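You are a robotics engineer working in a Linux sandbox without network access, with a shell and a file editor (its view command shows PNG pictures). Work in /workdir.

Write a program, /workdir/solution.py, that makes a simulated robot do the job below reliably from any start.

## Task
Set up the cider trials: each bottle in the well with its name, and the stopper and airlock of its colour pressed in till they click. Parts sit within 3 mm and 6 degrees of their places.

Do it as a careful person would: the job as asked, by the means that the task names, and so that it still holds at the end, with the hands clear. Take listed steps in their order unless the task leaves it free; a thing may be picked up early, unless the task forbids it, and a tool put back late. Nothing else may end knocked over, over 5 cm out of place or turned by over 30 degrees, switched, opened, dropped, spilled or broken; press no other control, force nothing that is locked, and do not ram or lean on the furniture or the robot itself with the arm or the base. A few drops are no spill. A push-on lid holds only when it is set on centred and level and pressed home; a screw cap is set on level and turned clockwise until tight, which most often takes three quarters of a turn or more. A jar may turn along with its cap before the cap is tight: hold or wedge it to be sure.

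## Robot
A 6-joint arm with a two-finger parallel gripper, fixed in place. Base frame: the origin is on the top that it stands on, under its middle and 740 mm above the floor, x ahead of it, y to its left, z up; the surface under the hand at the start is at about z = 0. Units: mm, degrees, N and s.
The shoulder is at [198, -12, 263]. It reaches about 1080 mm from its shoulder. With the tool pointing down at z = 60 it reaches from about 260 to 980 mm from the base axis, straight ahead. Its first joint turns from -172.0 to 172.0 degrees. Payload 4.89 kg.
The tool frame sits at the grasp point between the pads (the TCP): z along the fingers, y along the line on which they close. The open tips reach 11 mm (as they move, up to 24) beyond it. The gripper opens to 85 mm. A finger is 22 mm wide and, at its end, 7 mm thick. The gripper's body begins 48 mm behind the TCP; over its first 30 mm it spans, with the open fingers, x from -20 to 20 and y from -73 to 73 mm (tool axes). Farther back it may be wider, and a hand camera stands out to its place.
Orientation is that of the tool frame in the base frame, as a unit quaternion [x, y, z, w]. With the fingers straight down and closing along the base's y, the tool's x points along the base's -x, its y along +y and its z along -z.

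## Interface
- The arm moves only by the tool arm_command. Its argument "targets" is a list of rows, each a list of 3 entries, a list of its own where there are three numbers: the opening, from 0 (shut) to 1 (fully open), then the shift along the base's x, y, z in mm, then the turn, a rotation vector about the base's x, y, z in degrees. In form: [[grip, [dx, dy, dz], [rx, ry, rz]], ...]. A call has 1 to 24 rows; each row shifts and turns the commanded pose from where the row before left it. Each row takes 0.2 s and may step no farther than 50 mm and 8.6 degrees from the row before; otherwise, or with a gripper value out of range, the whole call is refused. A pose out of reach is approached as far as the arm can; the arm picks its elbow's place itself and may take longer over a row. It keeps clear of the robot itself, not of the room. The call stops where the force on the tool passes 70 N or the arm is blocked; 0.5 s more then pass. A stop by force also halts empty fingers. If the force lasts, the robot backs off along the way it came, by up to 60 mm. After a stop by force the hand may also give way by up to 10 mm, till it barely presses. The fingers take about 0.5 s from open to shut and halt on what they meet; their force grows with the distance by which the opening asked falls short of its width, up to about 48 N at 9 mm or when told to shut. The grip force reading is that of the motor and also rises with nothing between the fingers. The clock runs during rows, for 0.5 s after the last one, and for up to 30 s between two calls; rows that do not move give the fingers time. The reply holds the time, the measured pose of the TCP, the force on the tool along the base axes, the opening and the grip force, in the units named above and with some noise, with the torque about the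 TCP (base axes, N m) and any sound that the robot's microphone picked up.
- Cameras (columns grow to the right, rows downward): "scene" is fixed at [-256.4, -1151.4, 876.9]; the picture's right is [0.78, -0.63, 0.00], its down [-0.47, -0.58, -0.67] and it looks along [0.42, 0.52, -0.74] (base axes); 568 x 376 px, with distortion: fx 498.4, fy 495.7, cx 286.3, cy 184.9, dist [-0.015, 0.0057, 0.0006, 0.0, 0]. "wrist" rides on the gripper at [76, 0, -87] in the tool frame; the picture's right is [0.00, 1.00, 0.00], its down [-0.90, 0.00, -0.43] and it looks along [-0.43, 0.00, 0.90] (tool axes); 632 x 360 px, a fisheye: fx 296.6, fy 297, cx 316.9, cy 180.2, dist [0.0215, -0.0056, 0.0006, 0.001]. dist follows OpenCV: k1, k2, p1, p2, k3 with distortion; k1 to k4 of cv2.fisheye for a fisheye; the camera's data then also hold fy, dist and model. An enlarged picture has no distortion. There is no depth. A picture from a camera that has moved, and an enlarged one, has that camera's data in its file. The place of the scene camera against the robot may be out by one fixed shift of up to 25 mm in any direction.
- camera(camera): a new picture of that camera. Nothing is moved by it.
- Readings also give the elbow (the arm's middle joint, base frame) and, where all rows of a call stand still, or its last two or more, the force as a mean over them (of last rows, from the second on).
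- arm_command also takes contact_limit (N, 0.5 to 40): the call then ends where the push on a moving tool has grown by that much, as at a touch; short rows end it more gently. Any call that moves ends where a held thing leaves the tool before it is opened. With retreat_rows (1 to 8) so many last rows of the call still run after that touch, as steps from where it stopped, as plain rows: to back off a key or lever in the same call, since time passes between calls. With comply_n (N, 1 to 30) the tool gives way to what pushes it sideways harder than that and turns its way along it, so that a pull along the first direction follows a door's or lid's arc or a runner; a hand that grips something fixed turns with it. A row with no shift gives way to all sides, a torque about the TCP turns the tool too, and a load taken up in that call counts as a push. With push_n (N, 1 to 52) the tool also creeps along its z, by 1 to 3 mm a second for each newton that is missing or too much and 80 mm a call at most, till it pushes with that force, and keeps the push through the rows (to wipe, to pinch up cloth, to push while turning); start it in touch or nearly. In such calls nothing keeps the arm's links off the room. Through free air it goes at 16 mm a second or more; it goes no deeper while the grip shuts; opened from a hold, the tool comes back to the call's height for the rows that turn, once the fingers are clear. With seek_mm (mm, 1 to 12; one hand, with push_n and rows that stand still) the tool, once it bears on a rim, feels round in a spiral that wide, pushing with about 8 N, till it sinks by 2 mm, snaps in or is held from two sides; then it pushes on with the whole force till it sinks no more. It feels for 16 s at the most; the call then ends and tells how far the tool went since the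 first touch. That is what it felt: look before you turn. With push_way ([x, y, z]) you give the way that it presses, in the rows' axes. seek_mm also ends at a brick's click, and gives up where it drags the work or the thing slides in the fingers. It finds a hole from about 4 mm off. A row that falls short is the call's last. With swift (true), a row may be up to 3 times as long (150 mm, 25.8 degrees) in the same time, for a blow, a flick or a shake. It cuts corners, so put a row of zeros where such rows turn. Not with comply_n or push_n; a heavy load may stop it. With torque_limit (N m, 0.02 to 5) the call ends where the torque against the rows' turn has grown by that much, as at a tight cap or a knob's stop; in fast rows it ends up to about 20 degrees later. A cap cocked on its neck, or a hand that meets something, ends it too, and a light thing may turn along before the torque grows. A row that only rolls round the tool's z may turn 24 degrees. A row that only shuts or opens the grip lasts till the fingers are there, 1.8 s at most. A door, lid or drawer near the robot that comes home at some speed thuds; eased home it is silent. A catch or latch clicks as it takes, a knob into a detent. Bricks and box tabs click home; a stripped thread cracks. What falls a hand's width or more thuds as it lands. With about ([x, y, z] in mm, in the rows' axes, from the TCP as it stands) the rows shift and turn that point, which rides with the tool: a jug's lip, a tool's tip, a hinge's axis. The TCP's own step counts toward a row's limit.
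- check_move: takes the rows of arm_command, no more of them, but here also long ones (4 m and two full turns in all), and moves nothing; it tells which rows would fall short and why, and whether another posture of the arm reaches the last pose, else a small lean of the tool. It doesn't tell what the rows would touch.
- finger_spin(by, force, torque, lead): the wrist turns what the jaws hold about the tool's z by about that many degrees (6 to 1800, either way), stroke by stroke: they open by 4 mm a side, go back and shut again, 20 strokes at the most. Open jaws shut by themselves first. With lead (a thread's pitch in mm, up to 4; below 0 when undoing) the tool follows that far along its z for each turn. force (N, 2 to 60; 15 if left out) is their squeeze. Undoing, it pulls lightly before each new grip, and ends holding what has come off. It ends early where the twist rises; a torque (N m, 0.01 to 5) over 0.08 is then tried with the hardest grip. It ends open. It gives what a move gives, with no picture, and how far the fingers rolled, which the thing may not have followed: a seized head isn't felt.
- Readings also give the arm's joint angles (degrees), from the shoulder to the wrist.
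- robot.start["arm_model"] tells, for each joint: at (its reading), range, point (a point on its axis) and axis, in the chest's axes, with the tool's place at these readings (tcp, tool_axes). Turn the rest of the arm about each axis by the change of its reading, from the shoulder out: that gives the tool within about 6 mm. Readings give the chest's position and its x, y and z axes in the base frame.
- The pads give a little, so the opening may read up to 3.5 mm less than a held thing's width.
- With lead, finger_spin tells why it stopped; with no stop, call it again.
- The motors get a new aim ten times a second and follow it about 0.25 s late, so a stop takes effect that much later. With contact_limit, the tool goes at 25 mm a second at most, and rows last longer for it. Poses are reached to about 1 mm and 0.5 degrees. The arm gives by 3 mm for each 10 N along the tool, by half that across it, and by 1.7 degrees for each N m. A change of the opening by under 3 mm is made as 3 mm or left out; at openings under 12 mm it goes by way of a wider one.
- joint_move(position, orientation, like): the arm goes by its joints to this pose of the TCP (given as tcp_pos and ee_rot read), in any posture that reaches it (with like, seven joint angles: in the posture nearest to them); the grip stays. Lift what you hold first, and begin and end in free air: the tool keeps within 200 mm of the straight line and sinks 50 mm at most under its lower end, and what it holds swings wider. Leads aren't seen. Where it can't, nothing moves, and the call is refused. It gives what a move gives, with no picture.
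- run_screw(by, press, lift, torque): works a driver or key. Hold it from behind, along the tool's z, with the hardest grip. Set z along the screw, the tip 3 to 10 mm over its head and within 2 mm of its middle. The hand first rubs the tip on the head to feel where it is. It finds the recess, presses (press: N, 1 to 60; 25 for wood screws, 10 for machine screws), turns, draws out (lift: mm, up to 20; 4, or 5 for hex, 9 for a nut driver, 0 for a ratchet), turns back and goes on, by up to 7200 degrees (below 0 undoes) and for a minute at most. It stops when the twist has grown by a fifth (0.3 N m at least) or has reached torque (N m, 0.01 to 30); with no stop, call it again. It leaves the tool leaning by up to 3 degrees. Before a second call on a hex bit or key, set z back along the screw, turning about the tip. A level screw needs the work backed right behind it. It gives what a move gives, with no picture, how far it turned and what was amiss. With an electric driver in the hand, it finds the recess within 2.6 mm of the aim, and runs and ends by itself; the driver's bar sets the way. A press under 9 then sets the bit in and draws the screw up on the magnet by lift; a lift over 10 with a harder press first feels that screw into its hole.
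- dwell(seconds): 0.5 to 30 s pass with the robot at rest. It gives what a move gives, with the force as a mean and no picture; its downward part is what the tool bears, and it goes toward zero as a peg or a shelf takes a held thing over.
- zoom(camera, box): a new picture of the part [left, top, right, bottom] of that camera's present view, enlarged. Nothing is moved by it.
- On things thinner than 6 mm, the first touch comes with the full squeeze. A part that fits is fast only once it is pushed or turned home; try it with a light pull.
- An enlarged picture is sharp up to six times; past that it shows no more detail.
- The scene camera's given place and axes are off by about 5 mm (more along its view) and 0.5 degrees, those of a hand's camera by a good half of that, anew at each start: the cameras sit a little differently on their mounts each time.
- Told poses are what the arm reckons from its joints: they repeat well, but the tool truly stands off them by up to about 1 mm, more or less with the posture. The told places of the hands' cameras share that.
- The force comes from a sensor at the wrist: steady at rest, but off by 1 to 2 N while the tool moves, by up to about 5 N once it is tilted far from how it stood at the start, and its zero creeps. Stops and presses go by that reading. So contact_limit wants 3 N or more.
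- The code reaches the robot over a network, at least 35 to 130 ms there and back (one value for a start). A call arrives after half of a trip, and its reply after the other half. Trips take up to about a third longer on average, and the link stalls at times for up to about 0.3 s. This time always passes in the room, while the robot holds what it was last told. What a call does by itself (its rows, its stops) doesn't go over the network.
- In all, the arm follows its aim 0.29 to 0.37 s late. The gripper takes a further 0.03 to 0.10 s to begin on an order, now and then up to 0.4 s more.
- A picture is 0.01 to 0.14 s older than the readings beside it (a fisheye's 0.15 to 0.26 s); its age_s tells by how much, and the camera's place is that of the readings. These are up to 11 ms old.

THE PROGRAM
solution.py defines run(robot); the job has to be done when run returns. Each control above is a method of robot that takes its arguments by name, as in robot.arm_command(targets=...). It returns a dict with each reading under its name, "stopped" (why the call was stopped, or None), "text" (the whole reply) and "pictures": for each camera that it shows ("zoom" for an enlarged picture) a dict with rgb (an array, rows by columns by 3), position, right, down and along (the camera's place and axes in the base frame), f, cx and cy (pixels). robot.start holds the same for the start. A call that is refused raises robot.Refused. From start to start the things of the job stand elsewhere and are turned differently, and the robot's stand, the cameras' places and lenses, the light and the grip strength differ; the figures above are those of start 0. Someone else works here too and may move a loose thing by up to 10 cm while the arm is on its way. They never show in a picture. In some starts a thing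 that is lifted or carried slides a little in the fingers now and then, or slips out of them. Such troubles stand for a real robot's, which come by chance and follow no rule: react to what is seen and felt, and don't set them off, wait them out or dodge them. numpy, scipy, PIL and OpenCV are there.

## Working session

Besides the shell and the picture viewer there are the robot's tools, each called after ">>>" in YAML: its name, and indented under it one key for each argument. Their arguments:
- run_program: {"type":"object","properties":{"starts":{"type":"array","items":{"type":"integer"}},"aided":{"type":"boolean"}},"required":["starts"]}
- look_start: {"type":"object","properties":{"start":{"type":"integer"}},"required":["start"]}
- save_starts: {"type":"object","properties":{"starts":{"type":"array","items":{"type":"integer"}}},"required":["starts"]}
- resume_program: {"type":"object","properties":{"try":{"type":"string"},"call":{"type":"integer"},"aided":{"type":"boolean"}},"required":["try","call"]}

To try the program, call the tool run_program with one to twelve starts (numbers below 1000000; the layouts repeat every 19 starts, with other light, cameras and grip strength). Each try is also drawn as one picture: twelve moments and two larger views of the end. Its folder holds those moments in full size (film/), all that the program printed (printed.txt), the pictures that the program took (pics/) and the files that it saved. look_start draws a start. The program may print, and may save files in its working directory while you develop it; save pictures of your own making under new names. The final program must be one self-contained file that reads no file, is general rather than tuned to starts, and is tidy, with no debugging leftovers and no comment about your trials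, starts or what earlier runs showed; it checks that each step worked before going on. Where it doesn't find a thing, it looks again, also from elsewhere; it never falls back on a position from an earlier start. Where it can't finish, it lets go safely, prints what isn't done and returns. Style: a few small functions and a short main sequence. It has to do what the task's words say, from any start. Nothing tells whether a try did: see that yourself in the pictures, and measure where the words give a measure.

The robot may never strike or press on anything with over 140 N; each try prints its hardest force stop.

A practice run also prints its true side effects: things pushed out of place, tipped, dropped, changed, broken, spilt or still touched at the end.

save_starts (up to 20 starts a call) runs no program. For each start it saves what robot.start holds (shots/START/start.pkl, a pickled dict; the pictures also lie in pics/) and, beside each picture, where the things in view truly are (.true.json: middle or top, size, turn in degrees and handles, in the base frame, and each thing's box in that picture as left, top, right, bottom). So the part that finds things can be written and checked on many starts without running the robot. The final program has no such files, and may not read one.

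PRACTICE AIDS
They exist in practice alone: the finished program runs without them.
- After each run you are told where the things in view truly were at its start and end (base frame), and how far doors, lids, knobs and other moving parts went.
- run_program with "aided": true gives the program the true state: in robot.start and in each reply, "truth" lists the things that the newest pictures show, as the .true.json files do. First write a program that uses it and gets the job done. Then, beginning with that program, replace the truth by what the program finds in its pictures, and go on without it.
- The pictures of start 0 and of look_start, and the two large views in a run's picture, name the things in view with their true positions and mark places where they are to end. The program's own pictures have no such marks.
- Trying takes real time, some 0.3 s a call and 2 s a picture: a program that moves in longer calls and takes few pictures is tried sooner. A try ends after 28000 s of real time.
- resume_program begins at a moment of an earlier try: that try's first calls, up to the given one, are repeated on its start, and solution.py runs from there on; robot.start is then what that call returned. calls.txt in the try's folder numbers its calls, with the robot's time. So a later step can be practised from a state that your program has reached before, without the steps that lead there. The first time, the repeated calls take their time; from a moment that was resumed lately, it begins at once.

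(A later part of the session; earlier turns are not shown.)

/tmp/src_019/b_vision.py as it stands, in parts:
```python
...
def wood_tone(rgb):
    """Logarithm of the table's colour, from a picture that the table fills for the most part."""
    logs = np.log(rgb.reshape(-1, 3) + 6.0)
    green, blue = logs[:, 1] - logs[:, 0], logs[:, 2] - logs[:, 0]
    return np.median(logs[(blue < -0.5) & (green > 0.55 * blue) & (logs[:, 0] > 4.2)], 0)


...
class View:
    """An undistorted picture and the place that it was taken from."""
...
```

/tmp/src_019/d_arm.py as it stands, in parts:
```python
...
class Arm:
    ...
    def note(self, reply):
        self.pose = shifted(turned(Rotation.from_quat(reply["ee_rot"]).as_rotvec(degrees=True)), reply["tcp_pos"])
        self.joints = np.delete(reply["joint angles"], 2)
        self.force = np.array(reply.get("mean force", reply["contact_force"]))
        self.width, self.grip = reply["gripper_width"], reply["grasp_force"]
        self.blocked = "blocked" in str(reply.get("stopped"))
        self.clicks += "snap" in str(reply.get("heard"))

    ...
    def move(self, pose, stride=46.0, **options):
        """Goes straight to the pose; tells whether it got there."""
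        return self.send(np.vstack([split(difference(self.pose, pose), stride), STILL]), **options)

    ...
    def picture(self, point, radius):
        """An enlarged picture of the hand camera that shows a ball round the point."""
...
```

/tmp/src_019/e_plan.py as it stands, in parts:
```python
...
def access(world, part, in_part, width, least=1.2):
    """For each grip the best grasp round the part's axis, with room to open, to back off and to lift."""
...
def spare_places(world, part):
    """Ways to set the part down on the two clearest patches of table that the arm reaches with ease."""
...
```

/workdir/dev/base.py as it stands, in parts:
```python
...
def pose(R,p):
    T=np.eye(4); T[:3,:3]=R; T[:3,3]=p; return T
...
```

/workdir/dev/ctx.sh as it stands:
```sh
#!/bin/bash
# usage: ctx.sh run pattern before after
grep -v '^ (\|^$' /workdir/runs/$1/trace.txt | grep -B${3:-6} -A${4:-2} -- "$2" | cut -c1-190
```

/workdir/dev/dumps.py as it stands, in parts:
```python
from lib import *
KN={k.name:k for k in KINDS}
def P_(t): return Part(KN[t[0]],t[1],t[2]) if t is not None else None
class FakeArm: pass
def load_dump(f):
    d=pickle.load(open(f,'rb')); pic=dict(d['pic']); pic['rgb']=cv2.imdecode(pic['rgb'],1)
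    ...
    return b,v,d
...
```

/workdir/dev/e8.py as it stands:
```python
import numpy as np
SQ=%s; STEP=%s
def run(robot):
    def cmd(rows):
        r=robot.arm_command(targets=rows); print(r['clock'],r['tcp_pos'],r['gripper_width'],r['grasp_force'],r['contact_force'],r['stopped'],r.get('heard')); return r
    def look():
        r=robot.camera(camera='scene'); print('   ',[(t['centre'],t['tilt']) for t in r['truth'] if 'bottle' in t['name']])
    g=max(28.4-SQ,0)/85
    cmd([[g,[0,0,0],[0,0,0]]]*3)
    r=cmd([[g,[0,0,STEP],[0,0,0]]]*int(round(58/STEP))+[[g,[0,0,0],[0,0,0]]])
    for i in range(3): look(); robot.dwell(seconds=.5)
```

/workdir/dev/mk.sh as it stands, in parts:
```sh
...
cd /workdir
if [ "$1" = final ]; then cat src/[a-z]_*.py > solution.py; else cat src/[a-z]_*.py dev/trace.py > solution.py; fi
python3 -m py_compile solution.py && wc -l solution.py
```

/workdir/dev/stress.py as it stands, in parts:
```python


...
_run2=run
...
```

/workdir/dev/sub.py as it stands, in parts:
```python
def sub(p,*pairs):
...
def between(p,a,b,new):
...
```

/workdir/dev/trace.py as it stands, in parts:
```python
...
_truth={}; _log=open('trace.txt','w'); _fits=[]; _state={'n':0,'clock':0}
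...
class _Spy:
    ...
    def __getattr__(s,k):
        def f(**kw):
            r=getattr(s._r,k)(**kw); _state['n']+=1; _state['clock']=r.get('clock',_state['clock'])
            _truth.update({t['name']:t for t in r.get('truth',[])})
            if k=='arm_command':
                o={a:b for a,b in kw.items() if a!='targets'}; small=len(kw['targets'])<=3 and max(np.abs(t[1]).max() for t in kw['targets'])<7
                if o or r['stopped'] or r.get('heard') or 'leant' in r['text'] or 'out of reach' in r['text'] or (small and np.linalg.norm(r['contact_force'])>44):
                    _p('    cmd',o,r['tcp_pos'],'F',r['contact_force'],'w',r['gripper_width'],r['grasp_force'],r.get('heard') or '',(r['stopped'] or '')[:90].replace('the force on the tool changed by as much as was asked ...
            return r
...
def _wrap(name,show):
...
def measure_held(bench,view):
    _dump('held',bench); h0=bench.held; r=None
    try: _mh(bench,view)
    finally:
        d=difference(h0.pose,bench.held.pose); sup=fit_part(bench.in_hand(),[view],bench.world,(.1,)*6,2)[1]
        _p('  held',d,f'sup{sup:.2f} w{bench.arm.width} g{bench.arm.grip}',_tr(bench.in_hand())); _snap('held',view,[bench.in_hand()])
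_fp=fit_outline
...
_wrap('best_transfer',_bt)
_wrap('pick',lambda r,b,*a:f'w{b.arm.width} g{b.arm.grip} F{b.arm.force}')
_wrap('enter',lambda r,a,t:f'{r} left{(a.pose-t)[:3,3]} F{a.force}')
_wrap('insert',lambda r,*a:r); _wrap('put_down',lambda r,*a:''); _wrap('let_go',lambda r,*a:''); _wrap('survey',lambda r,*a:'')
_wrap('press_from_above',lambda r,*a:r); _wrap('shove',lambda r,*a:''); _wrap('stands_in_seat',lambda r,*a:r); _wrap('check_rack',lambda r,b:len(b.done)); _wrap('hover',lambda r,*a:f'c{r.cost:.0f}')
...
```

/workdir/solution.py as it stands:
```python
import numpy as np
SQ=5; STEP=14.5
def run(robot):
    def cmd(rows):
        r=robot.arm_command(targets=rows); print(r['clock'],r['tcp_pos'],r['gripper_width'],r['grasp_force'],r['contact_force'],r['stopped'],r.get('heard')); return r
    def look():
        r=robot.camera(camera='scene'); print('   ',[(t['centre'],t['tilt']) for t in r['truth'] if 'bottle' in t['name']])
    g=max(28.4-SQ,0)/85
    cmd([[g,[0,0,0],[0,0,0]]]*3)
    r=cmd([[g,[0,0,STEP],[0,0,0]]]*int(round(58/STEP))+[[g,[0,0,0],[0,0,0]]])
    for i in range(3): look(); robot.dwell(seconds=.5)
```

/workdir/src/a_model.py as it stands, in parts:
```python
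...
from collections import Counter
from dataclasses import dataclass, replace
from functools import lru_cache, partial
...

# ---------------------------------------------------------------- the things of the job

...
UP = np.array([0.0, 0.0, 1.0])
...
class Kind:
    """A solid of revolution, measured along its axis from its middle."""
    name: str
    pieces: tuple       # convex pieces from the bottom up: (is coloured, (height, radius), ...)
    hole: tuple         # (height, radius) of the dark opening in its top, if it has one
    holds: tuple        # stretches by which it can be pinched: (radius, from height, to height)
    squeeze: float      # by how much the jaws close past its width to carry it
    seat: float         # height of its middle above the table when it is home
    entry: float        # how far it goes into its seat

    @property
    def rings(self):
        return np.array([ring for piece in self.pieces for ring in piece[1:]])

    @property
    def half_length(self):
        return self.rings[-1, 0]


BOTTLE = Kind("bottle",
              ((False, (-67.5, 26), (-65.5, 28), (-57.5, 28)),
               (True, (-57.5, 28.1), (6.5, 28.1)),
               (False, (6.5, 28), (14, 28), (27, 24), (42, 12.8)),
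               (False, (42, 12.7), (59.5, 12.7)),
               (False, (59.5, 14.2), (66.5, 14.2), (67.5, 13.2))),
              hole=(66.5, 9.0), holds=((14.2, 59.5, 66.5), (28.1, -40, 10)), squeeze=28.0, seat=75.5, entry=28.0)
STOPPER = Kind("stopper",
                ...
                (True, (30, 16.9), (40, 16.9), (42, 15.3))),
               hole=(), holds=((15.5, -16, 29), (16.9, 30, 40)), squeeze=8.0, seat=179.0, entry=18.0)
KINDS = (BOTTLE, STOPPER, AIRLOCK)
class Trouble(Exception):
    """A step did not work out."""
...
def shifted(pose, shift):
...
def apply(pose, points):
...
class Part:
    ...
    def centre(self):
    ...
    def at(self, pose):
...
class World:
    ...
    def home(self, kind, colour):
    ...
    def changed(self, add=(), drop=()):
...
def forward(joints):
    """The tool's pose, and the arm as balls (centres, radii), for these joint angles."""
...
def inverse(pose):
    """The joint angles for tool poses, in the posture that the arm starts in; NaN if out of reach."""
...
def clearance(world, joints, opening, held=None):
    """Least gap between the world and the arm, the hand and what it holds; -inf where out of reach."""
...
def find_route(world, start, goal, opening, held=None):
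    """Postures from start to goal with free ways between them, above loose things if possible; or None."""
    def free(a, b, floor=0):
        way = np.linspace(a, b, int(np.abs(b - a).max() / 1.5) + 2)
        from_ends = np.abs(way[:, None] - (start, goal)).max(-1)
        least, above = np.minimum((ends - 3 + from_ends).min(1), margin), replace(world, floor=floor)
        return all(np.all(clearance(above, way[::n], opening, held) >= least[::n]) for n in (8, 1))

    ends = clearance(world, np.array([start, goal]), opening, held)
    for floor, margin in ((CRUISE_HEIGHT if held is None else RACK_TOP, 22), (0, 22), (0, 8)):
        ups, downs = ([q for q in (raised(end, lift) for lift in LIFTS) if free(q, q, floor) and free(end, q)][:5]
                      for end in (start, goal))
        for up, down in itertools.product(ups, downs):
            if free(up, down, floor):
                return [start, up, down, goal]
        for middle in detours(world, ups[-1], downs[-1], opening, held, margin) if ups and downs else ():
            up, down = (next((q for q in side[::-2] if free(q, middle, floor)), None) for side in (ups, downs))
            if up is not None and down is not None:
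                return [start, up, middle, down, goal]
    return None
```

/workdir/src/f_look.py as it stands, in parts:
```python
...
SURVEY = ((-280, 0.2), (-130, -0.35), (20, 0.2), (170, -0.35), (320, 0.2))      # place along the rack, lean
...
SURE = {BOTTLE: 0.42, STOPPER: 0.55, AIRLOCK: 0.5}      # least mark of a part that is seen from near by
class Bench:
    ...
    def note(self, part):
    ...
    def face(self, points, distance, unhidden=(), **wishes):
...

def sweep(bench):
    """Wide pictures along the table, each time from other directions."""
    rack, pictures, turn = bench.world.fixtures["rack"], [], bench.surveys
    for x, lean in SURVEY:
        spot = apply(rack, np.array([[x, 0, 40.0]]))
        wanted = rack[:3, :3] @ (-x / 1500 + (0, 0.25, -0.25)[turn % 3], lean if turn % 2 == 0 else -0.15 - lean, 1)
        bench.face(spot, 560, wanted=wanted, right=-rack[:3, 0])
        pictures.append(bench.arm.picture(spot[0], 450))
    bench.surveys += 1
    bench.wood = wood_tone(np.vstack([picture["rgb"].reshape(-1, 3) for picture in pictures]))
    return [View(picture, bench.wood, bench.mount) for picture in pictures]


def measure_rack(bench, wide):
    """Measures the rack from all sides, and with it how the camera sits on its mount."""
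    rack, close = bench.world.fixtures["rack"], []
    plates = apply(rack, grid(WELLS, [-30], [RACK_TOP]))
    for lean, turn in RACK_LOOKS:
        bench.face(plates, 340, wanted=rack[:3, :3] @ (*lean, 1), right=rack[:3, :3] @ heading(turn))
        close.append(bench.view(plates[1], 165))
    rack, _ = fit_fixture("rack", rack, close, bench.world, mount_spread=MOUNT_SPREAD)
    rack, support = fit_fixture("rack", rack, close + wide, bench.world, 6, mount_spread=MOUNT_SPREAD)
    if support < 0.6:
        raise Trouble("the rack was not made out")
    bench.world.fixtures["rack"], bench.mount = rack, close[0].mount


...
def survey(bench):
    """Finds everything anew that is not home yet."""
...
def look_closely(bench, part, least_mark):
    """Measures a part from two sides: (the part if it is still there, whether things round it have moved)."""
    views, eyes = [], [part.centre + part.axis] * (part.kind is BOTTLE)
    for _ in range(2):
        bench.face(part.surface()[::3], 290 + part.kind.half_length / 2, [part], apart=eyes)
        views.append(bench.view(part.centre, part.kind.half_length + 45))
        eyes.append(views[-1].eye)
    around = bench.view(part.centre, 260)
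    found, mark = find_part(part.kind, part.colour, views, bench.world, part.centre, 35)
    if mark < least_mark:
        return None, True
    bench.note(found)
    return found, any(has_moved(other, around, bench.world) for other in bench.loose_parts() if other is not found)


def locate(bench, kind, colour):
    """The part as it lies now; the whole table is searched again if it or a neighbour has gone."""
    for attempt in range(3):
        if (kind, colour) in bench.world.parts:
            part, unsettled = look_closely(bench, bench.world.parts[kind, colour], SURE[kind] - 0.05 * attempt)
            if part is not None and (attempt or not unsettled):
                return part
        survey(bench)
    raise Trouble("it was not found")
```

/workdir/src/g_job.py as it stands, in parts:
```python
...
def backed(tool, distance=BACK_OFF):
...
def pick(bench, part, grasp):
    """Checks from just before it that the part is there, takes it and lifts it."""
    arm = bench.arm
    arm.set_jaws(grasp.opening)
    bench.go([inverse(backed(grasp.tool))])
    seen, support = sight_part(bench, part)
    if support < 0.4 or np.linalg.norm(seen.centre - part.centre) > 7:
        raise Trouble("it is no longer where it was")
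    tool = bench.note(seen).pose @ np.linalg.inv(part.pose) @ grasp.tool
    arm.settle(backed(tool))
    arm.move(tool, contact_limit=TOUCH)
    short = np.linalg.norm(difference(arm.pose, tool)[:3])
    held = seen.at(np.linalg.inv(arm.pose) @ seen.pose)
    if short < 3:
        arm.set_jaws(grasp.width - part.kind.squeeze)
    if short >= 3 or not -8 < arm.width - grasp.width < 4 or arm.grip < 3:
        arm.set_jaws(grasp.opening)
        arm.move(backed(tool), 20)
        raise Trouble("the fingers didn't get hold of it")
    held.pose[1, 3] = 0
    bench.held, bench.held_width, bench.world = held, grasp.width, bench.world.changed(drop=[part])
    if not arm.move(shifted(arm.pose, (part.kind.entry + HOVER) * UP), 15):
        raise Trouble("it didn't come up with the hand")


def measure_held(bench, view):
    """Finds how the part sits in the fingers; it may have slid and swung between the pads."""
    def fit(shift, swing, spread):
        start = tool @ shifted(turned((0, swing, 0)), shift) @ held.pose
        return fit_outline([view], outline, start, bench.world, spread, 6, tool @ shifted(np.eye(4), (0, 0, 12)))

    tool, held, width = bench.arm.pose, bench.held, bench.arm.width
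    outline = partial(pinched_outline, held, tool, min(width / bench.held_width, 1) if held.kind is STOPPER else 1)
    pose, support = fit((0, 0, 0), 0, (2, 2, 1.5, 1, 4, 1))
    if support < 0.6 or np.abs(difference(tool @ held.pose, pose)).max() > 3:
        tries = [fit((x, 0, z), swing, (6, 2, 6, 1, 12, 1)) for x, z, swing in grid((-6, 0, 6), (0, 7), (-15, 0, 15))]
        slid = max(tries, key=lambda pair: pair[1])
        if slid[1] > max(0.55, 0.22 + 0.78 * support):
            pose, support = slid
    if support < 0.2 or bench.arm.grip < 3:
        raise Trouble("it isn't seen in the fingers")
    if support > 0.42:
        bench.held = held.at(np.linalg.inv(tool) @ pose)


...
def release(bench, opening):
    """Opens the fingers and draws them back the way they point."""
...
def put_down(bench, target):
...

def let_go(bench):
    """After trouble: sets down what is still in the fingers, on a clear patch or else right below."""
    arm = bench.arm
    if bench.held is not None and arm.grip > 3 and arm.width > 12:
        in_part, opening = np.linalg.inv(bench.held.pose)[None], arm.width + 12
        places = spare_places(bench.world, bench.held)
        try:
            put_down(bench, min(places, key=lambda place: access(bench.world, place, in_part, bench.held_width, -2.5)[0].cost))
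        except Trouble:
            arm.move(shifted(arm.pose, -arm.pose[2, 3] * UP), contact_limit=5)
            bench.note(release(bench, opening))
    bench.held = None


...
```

```bash
cd /workdir && python3 dev/summ.py '022_start4' '022_start13' '022_start16' | cut -c1-170 | grep -v "find_part .* bottle 0.[45]"
```

```text
== 022_start13 snaps 6 Fsnap [20, -2, 18, 30, 22, 24]
   [36 83s]     cmd {} [359.2, -503.0, 224.1] F [0.1, -0.5, 0.4] w 41.5 0.0 thud  
   [37 85s] MISHAP dropped green bottle 5 14 [ 359.2 -503.   224.1]
   [37 85s] hover TROUBLE the arm was stopped on its way
   [90 169s] find_part green bottle 0.32 err[-4.  -0.8  0.9] tilt94/90 (3.5s)
   [111 227s]     cmd {SEEK} [243.2, -553.1, 61.0] F [0.6, -0.3, -1.6] w 55.7 43.4  SANK went: [0.5, 0.6, -26.4]
   [119 238s] best_transfer green stopper NONE 
   [119 238s] best_transfer green stopper NONE 
   [119 238s] best_transfer green stopper c39 w18+16 phi100 tilt61 ASIDE (3.1s)
   [135 273s] install green stopper done=False
   [148 297s] pick TROUBLE it didn't come up with the hand
   [165 328s] MISHAP no press
   [166 328s] stands_in_seat True 
   [168 331s] insert False 
   [168 331s] install red stopper done=False
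   [173 335s] best_transfer green stopper c48 w28+16 phi-70 tilt22 ASIDE 
   [191 372s] install green stopper done=False
   [202 388s] find_part red stopper 0.37 err[ 410.4 -472.3 -113.4] tilt48/0 
   [218 430s] MISHAP dropped yellow stopper 14 14 [ 256.2 -451.3  211.2]
   [218 430s] hover TROUBLE the arm was stopped on its way
   [246 480s] press_from_above True 
   [313 595s] MISHAP dropped green airlock 31 31 [ 243.4 -555.3  241.9]
   [313 595s] hover TROUBLE the arm was stopped on its way
   [321 610s] sight_part yellow airlock moved[0. 0. 0.] sup0.00 err[ 33.6 -53.6   0.4] tilt89/89 
   [321 610s] pick TROUBLE it is no longer where it was
   [365 681s] find_part green airlock 0.55 err[-5.4 -1.7  2.4] tilt0/0 
   [377 698s] press_from_above True 
   [398 738s] MISHAP no press
   [399 738s] stands_in_seat True 
   [401 741s] insert False 
   [401 741s] install yellow airlock done=False
   [420 767s] press_from_above True 
== 022_start16 snaps 6 Fsnap [19, 20, -1, 36, 15, 34]
   [58 131s] MISHAP dropped yellow bottle 16 20 [ 412.6 -256.4  211.2]
   [58 131s] hover TROUBLE the arm was stopped on its way
   [63 137s]   has_moved yellow airlock True 0.12  err[-0.9 -2.3  0.9] tilt90/89
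   [74 158s] find_part red airlock 0.71 err[-4.9 -0.3  0.9] tilt90/89 
   [84 194s] best_transfer yellow bottle c44 w56+16 phi50 tilt46 ASIDE 
   [87 202s] sight_part yellow bottle moved[-0.9 -0.3 -1.4] sup0.72 err[-3.1  1.  -4.6] tilt97/90 
   [96 220s]   held [  4.5  -1.4  -7.5  -0.3 -12.9   0.2] sup0.81 w56.0 g41.7  err[-5.4  1.5  2.5] tilt13/7
   [100 230s] install red bottle done=False
   [114 259s]     cmd {} [477.2, -459.0, 252.9] F [0.7, -0.5, 0.5] w 0.0 33.9 thud stopped in row 6: the held thing left the tool 
   [114 259s] hover TROUBLE the arm was stopped on its way
   [145 318s] find_part yellow airlock 0.49 err[-1.2 -1.3  0.8] tilt90/89 
   [172 380s] best_transfer green stopper c34 w28+16 phi40 tilt24 ASIDE 
   [185 408s] install green stopper done=False
   [277 570s] MISHAP dropped green airlock 18 18 [ 517.4 -323.7  241. ]
   [277 570s] hover TROUBLE the arm was stopped on its way
   [278 575s]     cmd {} [741.0, -406.6, 234.5] F [0.5, 0.3, 0.6] w 43.2 0.1 thud  
   [295 603s] MISHAP no press
   [296 603s] stands_in_seat True 
   [298 607s] insert False 
   [298 607s] install yellow airlock done=False
   [310 627s] hover TROUBLE there is no room for the hand there
   [327 655s] find_part yellow airlock 0.54 err[-2.1  0.5 -0.4] tilt0/0 
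   [332 669s] best_transfer green airlock NONE 
   [332 669s] best_transfer green airlock NONE 
   [338 693s] shove  
   [338 693s] install green airlock done=False
   [343 700s] find_part yellow airlock 0.49 err[3.2 0.8 1. ] tilt0/0 
   [358 730s] find_part yellow airlock 0.50 err[2.9 1.3 2.2] tilt0/0 
   [373 753s] press_from_above True 
   [392 793s] measure_seat [0.6 0.9 0. ] sup0.42 
   [441 866s] sight_part green airlock moved[ 0.9  0.7 -0.1] sup0.49 err[-2.4 -0.9 -0.7] tilt0/0 
== 022_start4 snaps 6 Fsnap [28, 25, 29, 20, 20, 32]
   [22 42s] find_part red stopper 0.70 err[ 0.4  1.  12.8] tilt174/0 
   [27 63s]   has_moved red stopper False 0.29  err[ 0.4  1.  12.8] tilt174/0
   [38 91s] MISHAP dropped green bottle 7 22 [ 221.4 -409.8  215.2]
   [38 91s] hover TROUBLE the arm was stopped on its way
   [43 97s]   has_moved red stopper False 0.31  err[ 0.4  1.  12.8] tilt174/0
   [107 232s] measure_seat [0.4 1.3 0. ] sup0.40 
   [114 260s]     cmd {SEEK} [243.0, -600.5, 68.4] F [5.0, 3.3, 9.5] w 55.9 37.0   went: [0.1, -0.9, -0.1]
   [131 291s]     cmd {} [112.3, -513.6, 123.9] F [0.5, 0.4, -0.3] w 35.9 0.0 thud  
   [132 293s] MISHAP dropped green stopper 1 14 [ 112.3 -513.6  123.9]
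   [132 293s] hover TROUBLE the arm was stopped on its way
   [181 376s] MISHAP no press
   [182 376s] stands_in_seat True 
   [184 380s] insert False 
   [184 380s] install red stopper done=False
   [194 393s] find_part red stopper 0.46 err[ 0.7  1.3 -0.1] tilt0/0 
   [215 440s] MISHAP no press
   [216 440s] measure_seat [-0.8 -0.8  0. ] sup0.43 
   [216 440s] stands_in_seat True 
   [218 444s] insert False 
   [218 444s] install green stopper done=False
   [236 473s] press_from_above True 
   [258 500s] press_from_above True 
   [276 539s]     cmd {} [272.9, -670.8, 465.4] F [1.7, -0.1, 3.8] w 43.7 0.1 thud, thud  
   [277 541s] MISHAP dropped green airlock 22 33 [ 272.9 -670.8  465.4]
   [277 541s] hover TROUBLE the arm was stopped on its way
   [285 556s] sight_part yellow airlock moved[-2.1  2.7  0.1] sup0.15 err[  1.8 -68.3   0.6] tilt91/89 
   [285 556s] pick TROUBLE it is no longer where it was
   [312 599s] sight_part red airlock moved[-1.1  0.5  0. ] sup0.38 err[ 0.4  1.3 -0.1] tilt0/0 
   [384 731s] sight_part green airlock moved[-0.2 -0.7 -0.2] sup0.47 err[ 1.2  1.1 -0.2] tilt0/0 
```

```bash
cd /workdir && dev/ctx.sh 022_start16 'no room' 12 30 | grep -v "find_part .* bottle"; cat dev/t_route.py
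```

```text
[294 602s] enter True left[-0.5 -0.7  1.7] F[-1.1  0.3  3.3] 
[295 603s] MISHAP no press
[296 603s]   held [ 0.1  0.2 -0.4 -0.  -1.6 -0. ] sup0.75 w31.5 g41.0  err[-2.6 -1.4  0.5] tilt2/0
[296 603s] measure_seat [ 0.6 -0.   0. ] sup0.71 
[296 603s] stands_in_seat True 
[298 607s] insert False 
[298 607s] install yellow airlock done=False
[303 614s] find_part red airlock 0.89 err[-2.2 -0.9  0.7] tilt90/89 
[303 614s] best_transfer red airlock c43 w31+10 phi80 tilt10 
[306 619s] sight_part red airlock moved[-0.1 -0.1 -1. ] sup0.90 err[-2.3 -0.9 -0.3] tilt91/89 
[308 624s]     cmd {'contact_limit': 8.0} [750.6, -457.6, 35.7] F [0.7, 0.1, 0.9] w 41.2 0.1   
[310 627s] pick w32.0 g41.2 F[ 0.5  0.2 -0.5] 
[310 627s] hover TROUBLE there is no room for the hand there
[310 627s] insert TROUBLE there is no room for the hand there
[310 627s] install TROUBLE there is no room for the hand there
[311 631s] hover c8 
[312 631s]   held [-0.5 -1.4 -0.8 -0.1  0.2  0.8] sup0.86 w32.0 g41.4  err[-1.6  0.1  0.8] tilt90/88
[315 636s]     cmd {'contact_limit': 5} [377.9, -431.6, 36.3] F [1.0, 0.0, 2.2] w 32.0 41.2  stopped in row 2: TOUCH 
[317 639s] put_down  
[317 639s] let_go  
[327 655s] find_part red airlock 0.71 err[-2.7 -0.6  2.9] tilt93/89 
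[327 655s] find_part yellow airlock 0.54 err[-2.1  0.5 -0.4] tilt0/0 
[327 655s] find_part green airlock 0.67 err[-2.  -0.9  0.1] tilt88/89 
[327 655s] survey  (7.7s)
[332 669s] find_part green airlock 0.76 err[-1.9 -0.9  0.2] tilt89/89 
[332 669s] best_transfer green airlock NONE 
[332 669s] best_transfer green airlock NONE 
[335 685s]     cmd {'contact_limit': 8.0} [677.8, -214.8, 28.9] F [0.2, -1.7, -1.7] w 0.0 32.0   
[336 690s]     cmd {'contact_limit': 8.0} [600.0, -183.0, 29.7] F [0.4, -2.1, -2.1] w 0.0 32.2   
[338 693s] shove  
[338 693s] install green airlock done=False
[343 700s] find_part yellow airlock 0.49 err[3.2 0.8 1. ] tilt0/0 
[353 717s] find_part red airlock 0.76 err[-2.7 -0.4  0.1] tilt89/89 
[353 717s] find_part yellow airlock 0.59 err[-2.4  1.8 -0.6] tilt0/0 
[353 717s] find_part green airlock 0.67 err[-3.8 -0.5  0.2] tilt89/89 
[353 717s] survey  (8.5s)
[358 730s] find_part yellow airlock 0.50 err[2.9 1.3 2.2] tilt0/0 
[362 740s]     cmd {'contact_limit': 8.0} [466.8, -242.7, 245.9] F [0.2, 0.2, 1.6] w 0.0 33.0  stopped in row 2: TOUCH 
[370 748s]     cmd {} [467.7, -244.0, 244.7] F [-2.9, 3.4, 36.3] w 0.0 31.8 snap  
[373 753s] press_from_above True 
[374 753s] sight_part yellow airlock moved[ 0.9  0.6 -0.1] sup0.66 err[-2.1 -0.4 -0.4] tilt0/0 
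[374 753s] install yellow airlock done=True
[379 759s] find_part red airlock 0.90 err[-2.2 -0.2  0.3] tilt89/89 
[379 759s] best_transfer red airlock c28 w31+16 phi-90 tilt3 
[383 774s] sight_part red airlock moved[0.2 0.3 0.1] sup0.93 err[-2.1  0.1  0.4] tilt89/89 
from dumps import *
for f in sorted(glob.glob('runs/016*/d*_sight.pkl')):
    b,v,d=load_dump(f); part=P_(d['part'])
    if part.centre[2]>70: continue
    tool=backed(d['tool'],-BACK_OFF); held=part.at(np.linalg.inv(tool)@part.pose); W=b.world.changed(drop=[part])
    q0=inverse(shifted(tool,(part.kind.entry+HOVER)*UP)); home=W.home(*part.key); w=2*part.kind.holds[0][0]
    g=access(W,home,np.linalg.inv(held.pose)[None],w,-2.5)[0]
    if g.cost==np.inf: print(f,part,'no room'); continue
    q1=inverse(shifted(g.tool,(part.kind.entry+HOVER)*UP)); t=time.time()
    r=find_route(W,q0,q1,w,held)
    if r is not None and (len(r)>4 or time.time()-t>1): print(f,part,len(r),round(time.time()-t,1),np.abs(np.diff(r,axis=0)).max(1))
    if r is None:
        print(f,part,'NO ROUTE',q0,q1,clearance(W,np.array([q0,q1]),w,held))
        for e in (q0,q1): print('   ',[round(float(clearance(W,raised(e,l)[None],w,held)[0])) for l in LIFTS],[round(float(forward(raised(e,l))[0][2,3])) for l in LIFTS])
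```

```bash
cd /workdir && python3 -c "open('/workdir/solution.py','w').write(open('/workdir/dev/e8.py').read()%(6,14.5))"
```

```text
(no output)
```

>>> resume_program:
  try: "022_start2"
  call: 56
  aided: true

```text
start 2: the program ran to its end; ended at 122 s after 8 calls; force stops 0; side effects: trial bottle1 is still touched; picture: runs/027_start2/film.png
truly, at the start (base frame, mm): sweet cider bottle middle [342.0, -202.0, 68.0], turned -107.0 degrees; dry cider bottle middle [347.0, -393.0, 68.0], turned 9.0 degrees; perry bottle middle [107.0, -399.0, 68.0], turned -124.0 degrees; red stopper middle [368.0, -471.0, 13.0], turned -19.0 degrees; red airlock middle [81.0, -557.0, 16.0], turned -126.0 degrees; yellow stopper middle [111.0, -473.0, 13.0], turned -33.0 degrees; yellow airlock middle [205.0, -494.0, 50.0], turned 160.0 degrees; green stopper middle [46.0, -703.0, 13.0], turned -42.0 degrees; green airlock middle [295.0, -682.0, 16.0], turned -147.0 degrees; leaflet middle [472.0, -752.0, 133.0], turned -91.0 degrees; airlock board middle [185.0, -665.0, 13.0], turned -90.0 degrees
truly, at the end (base frame, mm): sweet cider bottle middle [342.0, -202.0, 68.0], turned -107.0 degrees; dry cider bottle middle [348.0, -393.0, 126.0], turned 9.0 degrees; perry bottle middle [107.0, -399.0, 68.0], turned -124.0 degrees; red stopper middle [368.0, -471.0, 13.0], turned -19.0 degrees; red airlock middle [81.0, -557.0, 16.0], turned -126.0 degrees; yellow stopper middle [111.0, -473.0, 13.0], turned -33.0 degrees; yellow airlock middle [307.0, -579.0, 16.0], turned -90.0 degrees; green stopper middle [46.0, -703.0, 13.0], turned -42.0 degrees; green airlock middle [295.0, -682.0, 16.0], turned -147.0 degrees; airlock board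 middle [185.0, -665.0, 13.0], turned -90.0 degrees; leaflet middle [472.0, -752.0, 133.0], turned -91.0 degrees
116.5 [347.3, -393.5, 136.9] 28.8 41.0 [-0.6, 0.4, 0.6] None None
118.2 [347.6, -393.9, 195.4] 28.8 41.4 [-0.1, -0.6, -3.4] None None
    [([342.0, -202.0, 68.0], 0), ([348.0, -393.0, 126.0], 0), ([107.0, -399.0, 68.0], 0)]
    [([342.0, -202.0, 68.0], 0), ([348.0, -393.0, 126.0], 0), ([107.0, -399.0, 68.0], 0)]
    [([342.0, -202.0, 68.0], 0), ([348.0, -393.0, 126.0], 0), ([107.0, -399.0, 68.0], 0)]
```

```bash
cd /workdir && export PYTHONPATH=dev:$PYTHONPATH OPENBLAS_NUM_THREADS=1 && python3 - <<'E'
from sub import *
sub('src/a_model.py','squeeze=28.0','squeeze=5.0','squeeze=8.0','squeeze=5.0',
'# by how much the jaws close past its width to carry it','# by how much the jaws close past its width; more would fling it if it slipped',
'from dataclasses import','from contextlib import suppress\nfrom dataclasses import',
'''        for up, down in itertools.product(ups, downs):
''','''        for up, down in sorted(itertools.product(ups, downs), key=top):
''',
'''    ends = clearance(world, np.array([start, goal]), opening, held)
''','''    def top(postures):
        heights = forward(np.array(postures))[0][:, 2, 3]
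        return heights.max() + 0.1 * heights.sum()

    ends = clearance(world, np.array([start, goal]), opening, held)
''')
between('src/g_job.py','def let_go(bench):','# ----------','''def set_down_anywhere(bench):
    """Sets the held part down on a clear patch, or else right below."""
    arm, in_part = bench.arm, np.linalg.inv(bench.held.pose)[None]
    try:
        put_down(bench, min(spare_places(bench.world, bench.held),
                            key=lambda place: access(bench.world, place, in_part, bench.held_width, -2.5)[0].cost))
    except Trouble:
        if arm.holding:
            arm.move(shifted(arm.pose, -arm.pose[2, 3] * UP), contact_limit=5)
            bench.note(release(bench, arm.width + 12))


def recover(bench):
    """After trouble: sets down what is still in the fingers, or looks where it has fallen."""
    if bench.held is not None and bench.arm.holding:
        set_down_anywhere(bench)
    if bench.held is not None:
        bench.held = None
        with suppress(Trouble):
            survey(bench)


''')
sub('src/g_job.py','let_go(bench)','recover(bench)',
'not -8 < arm.width - grasp.width < 4 or arm.grip < 3:','not -8 < arm.width - grasp.width < 4 or not arm.holding:',
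'if support < 0.2 or bench.arm.grip < 3:','if support < 0.2 or not bench.arm.holding:')
sub('src/d_arm.py','''        self.width, self.grip = reply["gripper_width"], reply["grasp_force"]
''','''        self.width = reply["gripper_width"]
        self.holding = reply["grasp_force"] > 3 and self.width > 10
''')
sub('src/f_look.py','''    views, eyes = [], [part.centre + part.axis] * (part.kind is BOTTLE)
''','''    views, eyes = [], [part.centre + UP] if part.centre[2] > 60 else []
''')
between('src/f_look.py','def locate(',None,'''def locate(bench, kind, colour):
    """The part as it lies now; the whole table is searched again if it or a neighbour has gone."""
    for attempt in range(3):
        expected = bench.world.parts.get((kind, colour), bench.world.home(kind, colour))
        part, unsettled = look_closely(bench, expected, SURE[kind] - 0.05 * attempt)
        if part is not None and (attempt or not unsettled):
            return part
        survey(bench)
    raise Trouble("it was not found")
''')
between('src/f_look.py','def sweep(','def measure_rack','''def sweep(bench):
    """Wide pictures along the table, each time from other directions."""
    rack, pictures, turn = bench.world.fixtures["rack"], [], bench.surveys
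    bench.surveys += 1
    for x, lean in SURVEY:
        spot = apply(rack, np.array([[x, 0, 40.0]]))
        wanted = rack[:3, :3] @ (-x / 1500 + (0, 0.25, -0.25)[turn % 3], lean if turn % 2 == 0 else -0.15 - lean, 1)
        with suppress(Trouble):
            bench.face(spot, 560, wanted=wanted, right=-rack[:3, 0])
            pictures.append(bench.arm.picture(spot[0], 450))
    if len(pictures) < 3:
        raise Trouble("the camera could not be brought over the table")
    bench.wood = wood_tone(np.vstack([picture["rgb"].reshape(-1, 3) for picture in pictures]))
    return [View(picture, bench.wood, bench.mount) for picture in pictures]


''')
sub('dev/trace.py',"_wrap('let_go'","_wrap('recover'"," g{bench.arm.grip}"," g{_state['g']}"," g{b.arm.grip}"," g{_state['g']}","_truth.update(","_state['g']=r.get('grasp_force',_state.get('g')); _truth.update(")
E
grep -n "grip\b" src/*.py | head; cat > dev/t_route2.py <<'E'
from dumps import *
H={}
for f in sorted(glob.glob('runs/01[89]*/d*_sight.pkl')):
    b,v,d=load_dump(f); part=P_(d['part'])
    if part.centre[2]>70: continue
    tool=backed(d['tool'],-BACK_OFF); held=part.at(np.linalg.inv(tool)@part.pose); W=b.world.changed(drop=[part])
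    q0=inverse(shifted(tool,(part.kind.entry+HOVER)*UP)); home=W.home(*part.key); w=2*part.kind.holds[0][0]
    g=access(W,home,np.linalg.inv(held.pose)[None],w,-2.5)[0]
    if g.cost==np.inf: continue
    q1=inverse(shifted(g.tool,(part.kind.entry+HOVER)*UP)); t=time.time()
    r=find_route(W,q0,q1,w,held)
    if r is None: print(f,part,'NO ROUTE'); continue
    way=np.vstack([np.linspace(a,c,10) for a,c in zip(r,r[1:])])
    H.setdefault(part.kind.name,[]).append(round((forward(way)[0]@held.pose)[:,2,3].max()-part.kind.half_length))
for k,v in H.items(): print(k,sorted(v))
E
python3 dev/t_route2.py; sed -i 's/sorted(itertools.product(ups, downs), key=top)/itertools.product(ups, downs)/' src/a_model.py; python3 dev/t_route2.py; sed -i 's/in itertools.product(ups, downs):/in sorted(itertools.product(ups, downs), key=top):/' src/a_model.py
```

```text
src/e_plan.py:46:    """For each grip the best grasp round the part's axis, with room to open, to back off and to lift."""
bottle [65, 65, 65, 66, 66, 66, 66, 66, 66, 66, 67, 67, 67, 68, 69, 98, 98, 98, 98, 98, 98, 98, 98, 98, 98, 98, 98, 98, 100, 101, 105, 106, 107, 124, 146, 153, 183, 183, 183, 184, 185, 185]
stopper [172, 172, 172, 172, 172, 172, 173, 173, 173, 173, 173, 173, 173, 173, 173, 173, 173, 173, 173, 173, 173, 174, 174, 176, 176, 177, 180, 180, 181, 181, 181, 182, 184, 184, 185, 185, 185, 188, 189, 192, 194, 212, 213, 213, 213, 213, 348, 348, 348, 372]
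airlock [185, 185, 197, 197, 197, 198, 224, 224, 225, 225, 225, 225, 225, 225, 225, 225, 225, 252, 252, 253, 253, 253, 253, 258, 264, 264, 264, 264, 265, 265, 265, 265, 265, 265, 265, 266, 310, 310, 310, 310, 311, 327, 328, 359, 360, 360, 361, 415]
bottle [65, 65, 65, 66, 66, 66, 66, 66, 66, 66, 67, 67, 67, 68, 69, 98, 98, 98, 98, 98, 98, 98, 98, 98, 98, 98, 100, 101, 105, 106, 106, 106, 107, 117, 190, 191, 191, 191, 198, 241, 241, 241]
stopper [172, 172, 173, 173, 174, 177, 180, 181, 182, 194, 212, 212, 212, 212, 212, 213, 213, 213, 213, 213, 213, 213, 213, 213, 213, 213, 213, 213, 213, 213, 213, 213, 213, 213, 213, 213, 214, 214, 215, 253, 253, 254, 298, 298, 298, 298, 348, 348, 348, 372]
airlock [185, 197, 224, 225, 225, 225, 252, 253, 253, 253, 258, 264, 264, 265, 265, 265, 265, 265, 265, 265, 265, 265, 265, 266, 310, 310, 310, 310, 310, 310, 311, 327, 328, 359, 359, 359, 360, 360, 360, 360, 360, 360, 360, 360, 361, 361, 415, 484]
```

```bash
cd /workdir && cat src/[a-g]_*.py dev/trace.py dev/stress.py > solution.py && python3 -m py_compile solution.py; python3 -m pyflakes solution.py 2>&1 | head
```

```text
python3.13: No module named pyflakes
```

>>> run_program:
  starts: [21,22,26,29,34,36]
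  aided: true

```text
start 21: the program ran to its end; ended at 2102 s after 964 calls; force stops 0; side effects: trial airlock1 on the floor; picture: runs/028_start21/film.png
truly, at the start (base frame, mm): sweet cider bottle middle [342.0, -202.0, 68.0], turned -107.0 degrees; dry cider bottle middle [347.0, -393.0, 68.0], turned 9.0 degrees; perry bottle middle [107.0, -399.0, 68.0], turned -124.0 degrees; red stopper middle [368.0, -471.0, 13.0], turned -19.0 degrees; red airlock middle [81.0, -557.0, 16.0], turned -126.0 degrees; yellow stopper middle [111.0, -473.0, 13.0], turned -33.0 degrees; yellow airlock middle [205.0, -494.0, 50.0], turned 160.0 degrees; green stopper middle [46.0, -703.0, 13.0], turned -42.0 degrees; green airlock middle [295.0, -682.0, 16.0], turned -147.0 degrees; airlock board middle [185.0, -665.0, 13.0], turned -90.0 degrees; leaflet middle [472.0, -752.0, 133.0], turned -91.0 degrees
truly, at the end (base frame, mm): sweet cider bottle middle [206.0, -310.0, 76.0], turned 133.0 degrees; dry cider bottle middle [205.0, -399.0, 76.0], turned 120.0 degrees; perry bottle middle [353.0, -190.0, 68.0], turned -59.0 degrees; red stopper middle [206.0, -310.0, 142.0], turned 82.0 degrees; red airlock middle [206.0, -310.0, 179.0], turned -131.0 degrees; yellow stopper middle [205.0, -399.0, 142.0], turned 149.0 degrees; green stopper middle [46.0, -703.0, 13.0], turned -42.0 degrees; green airlock middle [295.0, -682.0, 16.0], turned -147.0 degrees
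yellow bottle: it didn't come up with the hand
green bottle: the arm was stopped on its way
green bottle: it doesn't go in
green bottle: it was not found
green bottle: it was not found
green bottle: it was not found
green bottle: it was not found
green bottle: it was not found
yellow airlock: it was not found
red airlock: the arm was stopped on its way
yellow airlock: it was not found
yellow airlock: it was not found
yellow airlock: it was not found
yellow airlock: it was not found
yellow airlock: it was not found
yellow airlock: it was not found
yellow airlock: it was not found
yellow airlock: it was not found
Not done: the green bottle is not home.
Not done: the green stopper is not home.
Not done: the yellow airlock is not home.
Not done: the green airlock is not home.
calls 964 clock 2102.1 cpu 829

start 22: the program ran to its end; ended at 834 s after 432 calls; force stops 0; side effects: none; picture: runs/028_start22/film.png
truly, at the start (base frame, mm): sweet cider bottle middle [549.0, -216.0, 68.0], turned -22.0 degrees; dry cider bottle middle [403.0, -34.0, 68.0], turned -163.0 degrees; perry bottle middle [390.0, -427.0, 68.0], turned 18.0 degrees; red stopper middle [735.0, -324.0, 13.0], turned -29.0 degrees; red airlock middle [662.0, -613.0, 16.0], turned -144.0 degrees; yellow stopper middle [629.0, -247.0, 13.0], turned -77.0 degrees; yellow airlock middle [566.0, -570.0, 16.0], turned 108.0 degrees; green stopper middle [574.0, -473.0, 12.0], turned -28.0 degrees; green airlock middle [790.0, -576.0, 16.0], turned -104.0 degrees
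truly, at the end (base frame, mm): sweet cider bottle middle [436.0, -216.0, 76.0], turned -149.0 degrees; dry cider bottle middle [500.0, -279.0, 76.0], turned 150.0 degrees; perry bottle middle [562.0, -343.0, 76.0], turned -118.0 degrees; red stopper middle [436.0, -216.0, 142.0], turned 131.0 degrees; red airlock middle [436.0, -216.0, 179.0], turned -88.0 degrees; yellow stopper middle [500.0, -279.0, 142.0], turned 18.0 degrees; yellow airlock middle [500.0, -279.0, 179.0], turned -121.0 degrees; green stopper middle [562.0, -343.0, 142.0], turned -33.0 degrees; green airlock middle [562.0, -343.0, 179.0], turned -88.0 degrees
yellow bottle: the arm was stopped on its way
yellow stopper: the arm was stopped on its way
red airlock: the arm was stopped on its way
calls 432 clock 833.0 cpu 144

start 26: the program ran to its end; ended at 769 s after 425 calls; force stops 0; side effects: none; picture: runs/028_start26/film.png
truly, at the start (base frame, mm): sweet cider bottle middle [277.0, -516.0, 68.0], turned 85.0 degrees; dry cider bottle middle [9.0, -574.0, 68.0], turned -154.0 degrees; perry bottle middle [315.0, -379.0, 68.0], turned 109.0 degrees; red stopper middle [267.0, -584.0, 13.0], turned 21.0 degrees; red airlock middle [228.0, -714.0, 16.0], turned -163.0 degrees; yellow stopper middle [59.0, -676.0, 13.0], turned 17.0 degrees; yellow airlock middle [46.0, -764.0, 16.0], turned -117.0 degrees; green stopper middle [239.0, -918.0, 13.0], turned -145.0 degrees; green airlock middle [-3.0, -710.0, 16.0], turned 53.0 degrees; airlock board middle [135.0, -815.0, 13.0], turned -90.0 degrees; leaflet middle [394.0, -869.0, 133.0], turned -91.0 degrees
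truly, at the end (base frame, mm): sweet cider bottle middle [155.0, -461.0, 76.0], turned 80.0 degrees; dry cider bottle middle [155.0, -549.0, 76.0], turned 108.0 degrees; perry bottle middle [156.0, -639.0, 76.0], turned 75.0 degrees; red stopper middle [155.0, -461.0, 142.0], turned 122.0 degrees; red airlock middle [155.0, -461.0, 179.0], turned -170.0 degrees; yellow stopper middle [155.0, -549.0, 142.0], turned -157.0 degrees; yellow airlock middle [155.0, -549.0, 179.0], turned -138.0 degrees; green stopper middle [156.0, -639.0, 142.0], turned 102.0 degrees; green airlock middle [156.0, -639.0, 179.0], turned -5.0 degrees
yellow bottle: the arm was stopped on its way
yellow bottle: the fingers didn't get hold of it
red stopper: the arm was stopped on its way
green airlock: the arm was stopped on its way
calls 425 clock 768.7 cpu 144

start 29: the program ran to its end; ended at 664 s after 353 calls; force stops 0; side effects: none; picture: runs/028_start29/film.png
truly, at the start (base frame, mm): sweet cider bottle middle [274.0, -178.0, 68.0], turned -110.0 degrees; dry cider bottle middle [74.0, -342.0, 68.0], turned -136.0 degrees; perry bottle middle [329.0, -281.0, 68.0], turned -156.0 degrees; red stopper middle [291.0, -516.0, 13.0], turned -155.0 degrees; red airlock middle [278.0, -429.0, 16.0], turned 102.0 degrees; yellow stopper middle [-19.0, -554.0, 13.0], turned -12.0 degrees; yellow airlock middle [186.0, -558.0, 24.0], turned -71.0 degrees; green stopper middle [16.0, -421.0, 13.0], turned 32.0 degrees; green airlock middle [34.0, -641.0, 16.0], turned -109.0 degrees; airlock board middle [185.0, -665.0, 13.0], turned -90.0 degrees
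truly, at the end (base frame, mm): sweet cider bottle middle [206.0, -310.0, 76.0], turned 161.0 degrees; dry cider bottle middle [206.0, -399.0, 76.0], turned -58.0 degrees; perry bottle middle [204.0, -490.0, 76.0], turned -21.0 degrees; red stopper middle [206.0, -310.0, 142.0], turned 86.0 degrees; red airlock middle [206.0, -310.0, 179.0], turned 162.0 degrees; yellow stopper middle [206.0, -399.0, 142.0], turned 110.0 degrees; yellow airlock middle [206.0, -399.0, 179.0], turned -121.0 degrees; green stopper middle [204.0, -490.0, 142.0], turned -114.0 degrees; green airlock middle [204.0, -490.0, 179.0], turned 115.0 degrees
green bottle: the arm was stopped on its way
yellow stopper: the arm was stopped on its way
green airlock: the arm was stopped on its way
calls 353 clock 663.5 cpu 126

start 34: the program ran to its end; ended at 1226 s after 712 calls; force stops 0; side effects: trial airlock2 on the floor; picture: runs/028_start34/film.png
truly, at the start (base frame, mm): sweet cider bottle middle [392.0, -257.0, 68.0], turned -27.0 degrees; dry cider bottle middle [169.0, -386.0, 68.0], turned -112.0 degrees; perry bottle middle [200.0, -242.0, 68.0], turned 119.0 degrees; red stopper middle [475.0, -389.0, 13.0], turned 179.0 degrees; red airlock middle [240.0, -711.0, 48.0], turned 104.0 degrees; yellow stopper middle [187.0, -545.0, 13.0], turned 102.0 degrees; yellow airlock middle [185.0, -487.0, 16.0], turned 145.0 degrees; green stopper middle [359.0, -651.0, 13.0], turned -147.0 degrees; green airlock middle [128.0, -659.0, 16.0], turned 71.0 degrees; leaflet middle [547.0, -692.0, 133.0], turned -89.0 degrees
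truly, at the end (base frame, mm): sweet cider bottle middle [306.0, -360.0, 76.0], turned -100.0 degrees; dry cider bottle middle [305.0, -449.0, 76.0], turned 40.0 degrees; perry bottle middle [305.0, -539.0, 76.0], turned -146.0 degrees; red stopper middle [306.0, -360.0, 142.0], turned -80.0 degrees; red airlock middle [306.0, -360.0, 179.0], turned 10.0 degrees; yellow stopper middle [305.0, -449.0, 142.0], turned -126.0 degrees; yellow airlock middle [305.0, -449.0, 179.0], turned -145.0 degrees; green stopper middle [305.0, -539.0, 142.0], turned -52.0 degrees
yellow bottle: the arm was stopped on its way
green stopper: the arm was stopped on its way
red stopper: it didn't come up with the hand
green airlock: the arm was stopped on its way
green airlock: the arm was stopped on its way
green airlock: it was not found
green airlock: it was not found
green airlock: it was not found
green airlock: it was not found
green airlock: it was not found
green airlock: it was not found
green airlock: it was not found
Not done: the green airlock is not home.
calls 712 clock 1225.6 cpu 267

start 36: the program ran to its end; ended at 1454 s after 642 calls; force stops 0; side effects: none; picture: runs/028_start36/film.png
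truly, at the start (base frame, mm): sweet cider bottle middle [544.0, -65.0, 68.0], turned 85.0 degrees; dry cider bottle middle [378.0, 106.0, 68.0], turned -156.0 degrees; perry bottle middle [286.0, -183.0, 68.0], turned 169.0 degrees; red stopper middle [805.0, -381.0, 13.0], turned -148.0 degrees; red airlock middle [687.0, -187.0, 16.0], turned 107.0 degrees; yellow stopper middle [542.0, -410.0, 13.0], turned 42.0 degrees; yellow airlock middle [739.0, -625.0, 16.0], turned 56.0 degrees; green stopper middle [837.0, -581.0, 13.0], turned -77.0 degrees; green airlock middle [620.0, -190.0, 16.0], turned -113.0 degrees; demerara jar middle [456.0, 300.0, 63.0], turned -51.0 degrees
truly, at the end (base frame, mm): sweet cider bottle middle [469.0, -180.0, 76.0], turned 51.0 degrees; dry cider bottle middle [533.0, -243.0, 76.0], turned -112.0 degrees; perry bottle middle [522.0, -539.0, 68.0], turned 135.0 degrees; red stopper middle [469.0, -180.0, 142.0], turned 158.0 degrees; red airlock middle [469.0, -180.0, 179.0], turned -139.0 degrees; yellow stopper middle [533.0, -243.0, 142.0], turned 55.0 degrees; yellow airlock middle [533.0, -243.0, 179.0], turned -134.0 degrees; green stopper middle [837.0, -581.0, 13.0], turned -77.0 degrees; green airlock middle [620.0, -190.0, 16.0], turned -113.0 degrees
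green bottle: the arm was stopped on its way
green bottle: the fingers didn't get hold of it
green bottle: it was not found
green bottle: it was not found
green bottle: the fingers didn't get hold of it
green bottle: it was not found
green bottle: the fingers didn't get hold of it
green bottle: the fingers didn't get hold of it
green bottle: the fingers didn't get hold of it
red stopper: the arm was stopped on its way
yellow airlock: the arm was stopped on its way
Not done: the green bottle is not home.
Not done: the green stopper is not home.
Not done: the green airlock is not home.
calls 642 clock 1453.7 cpu 525
```

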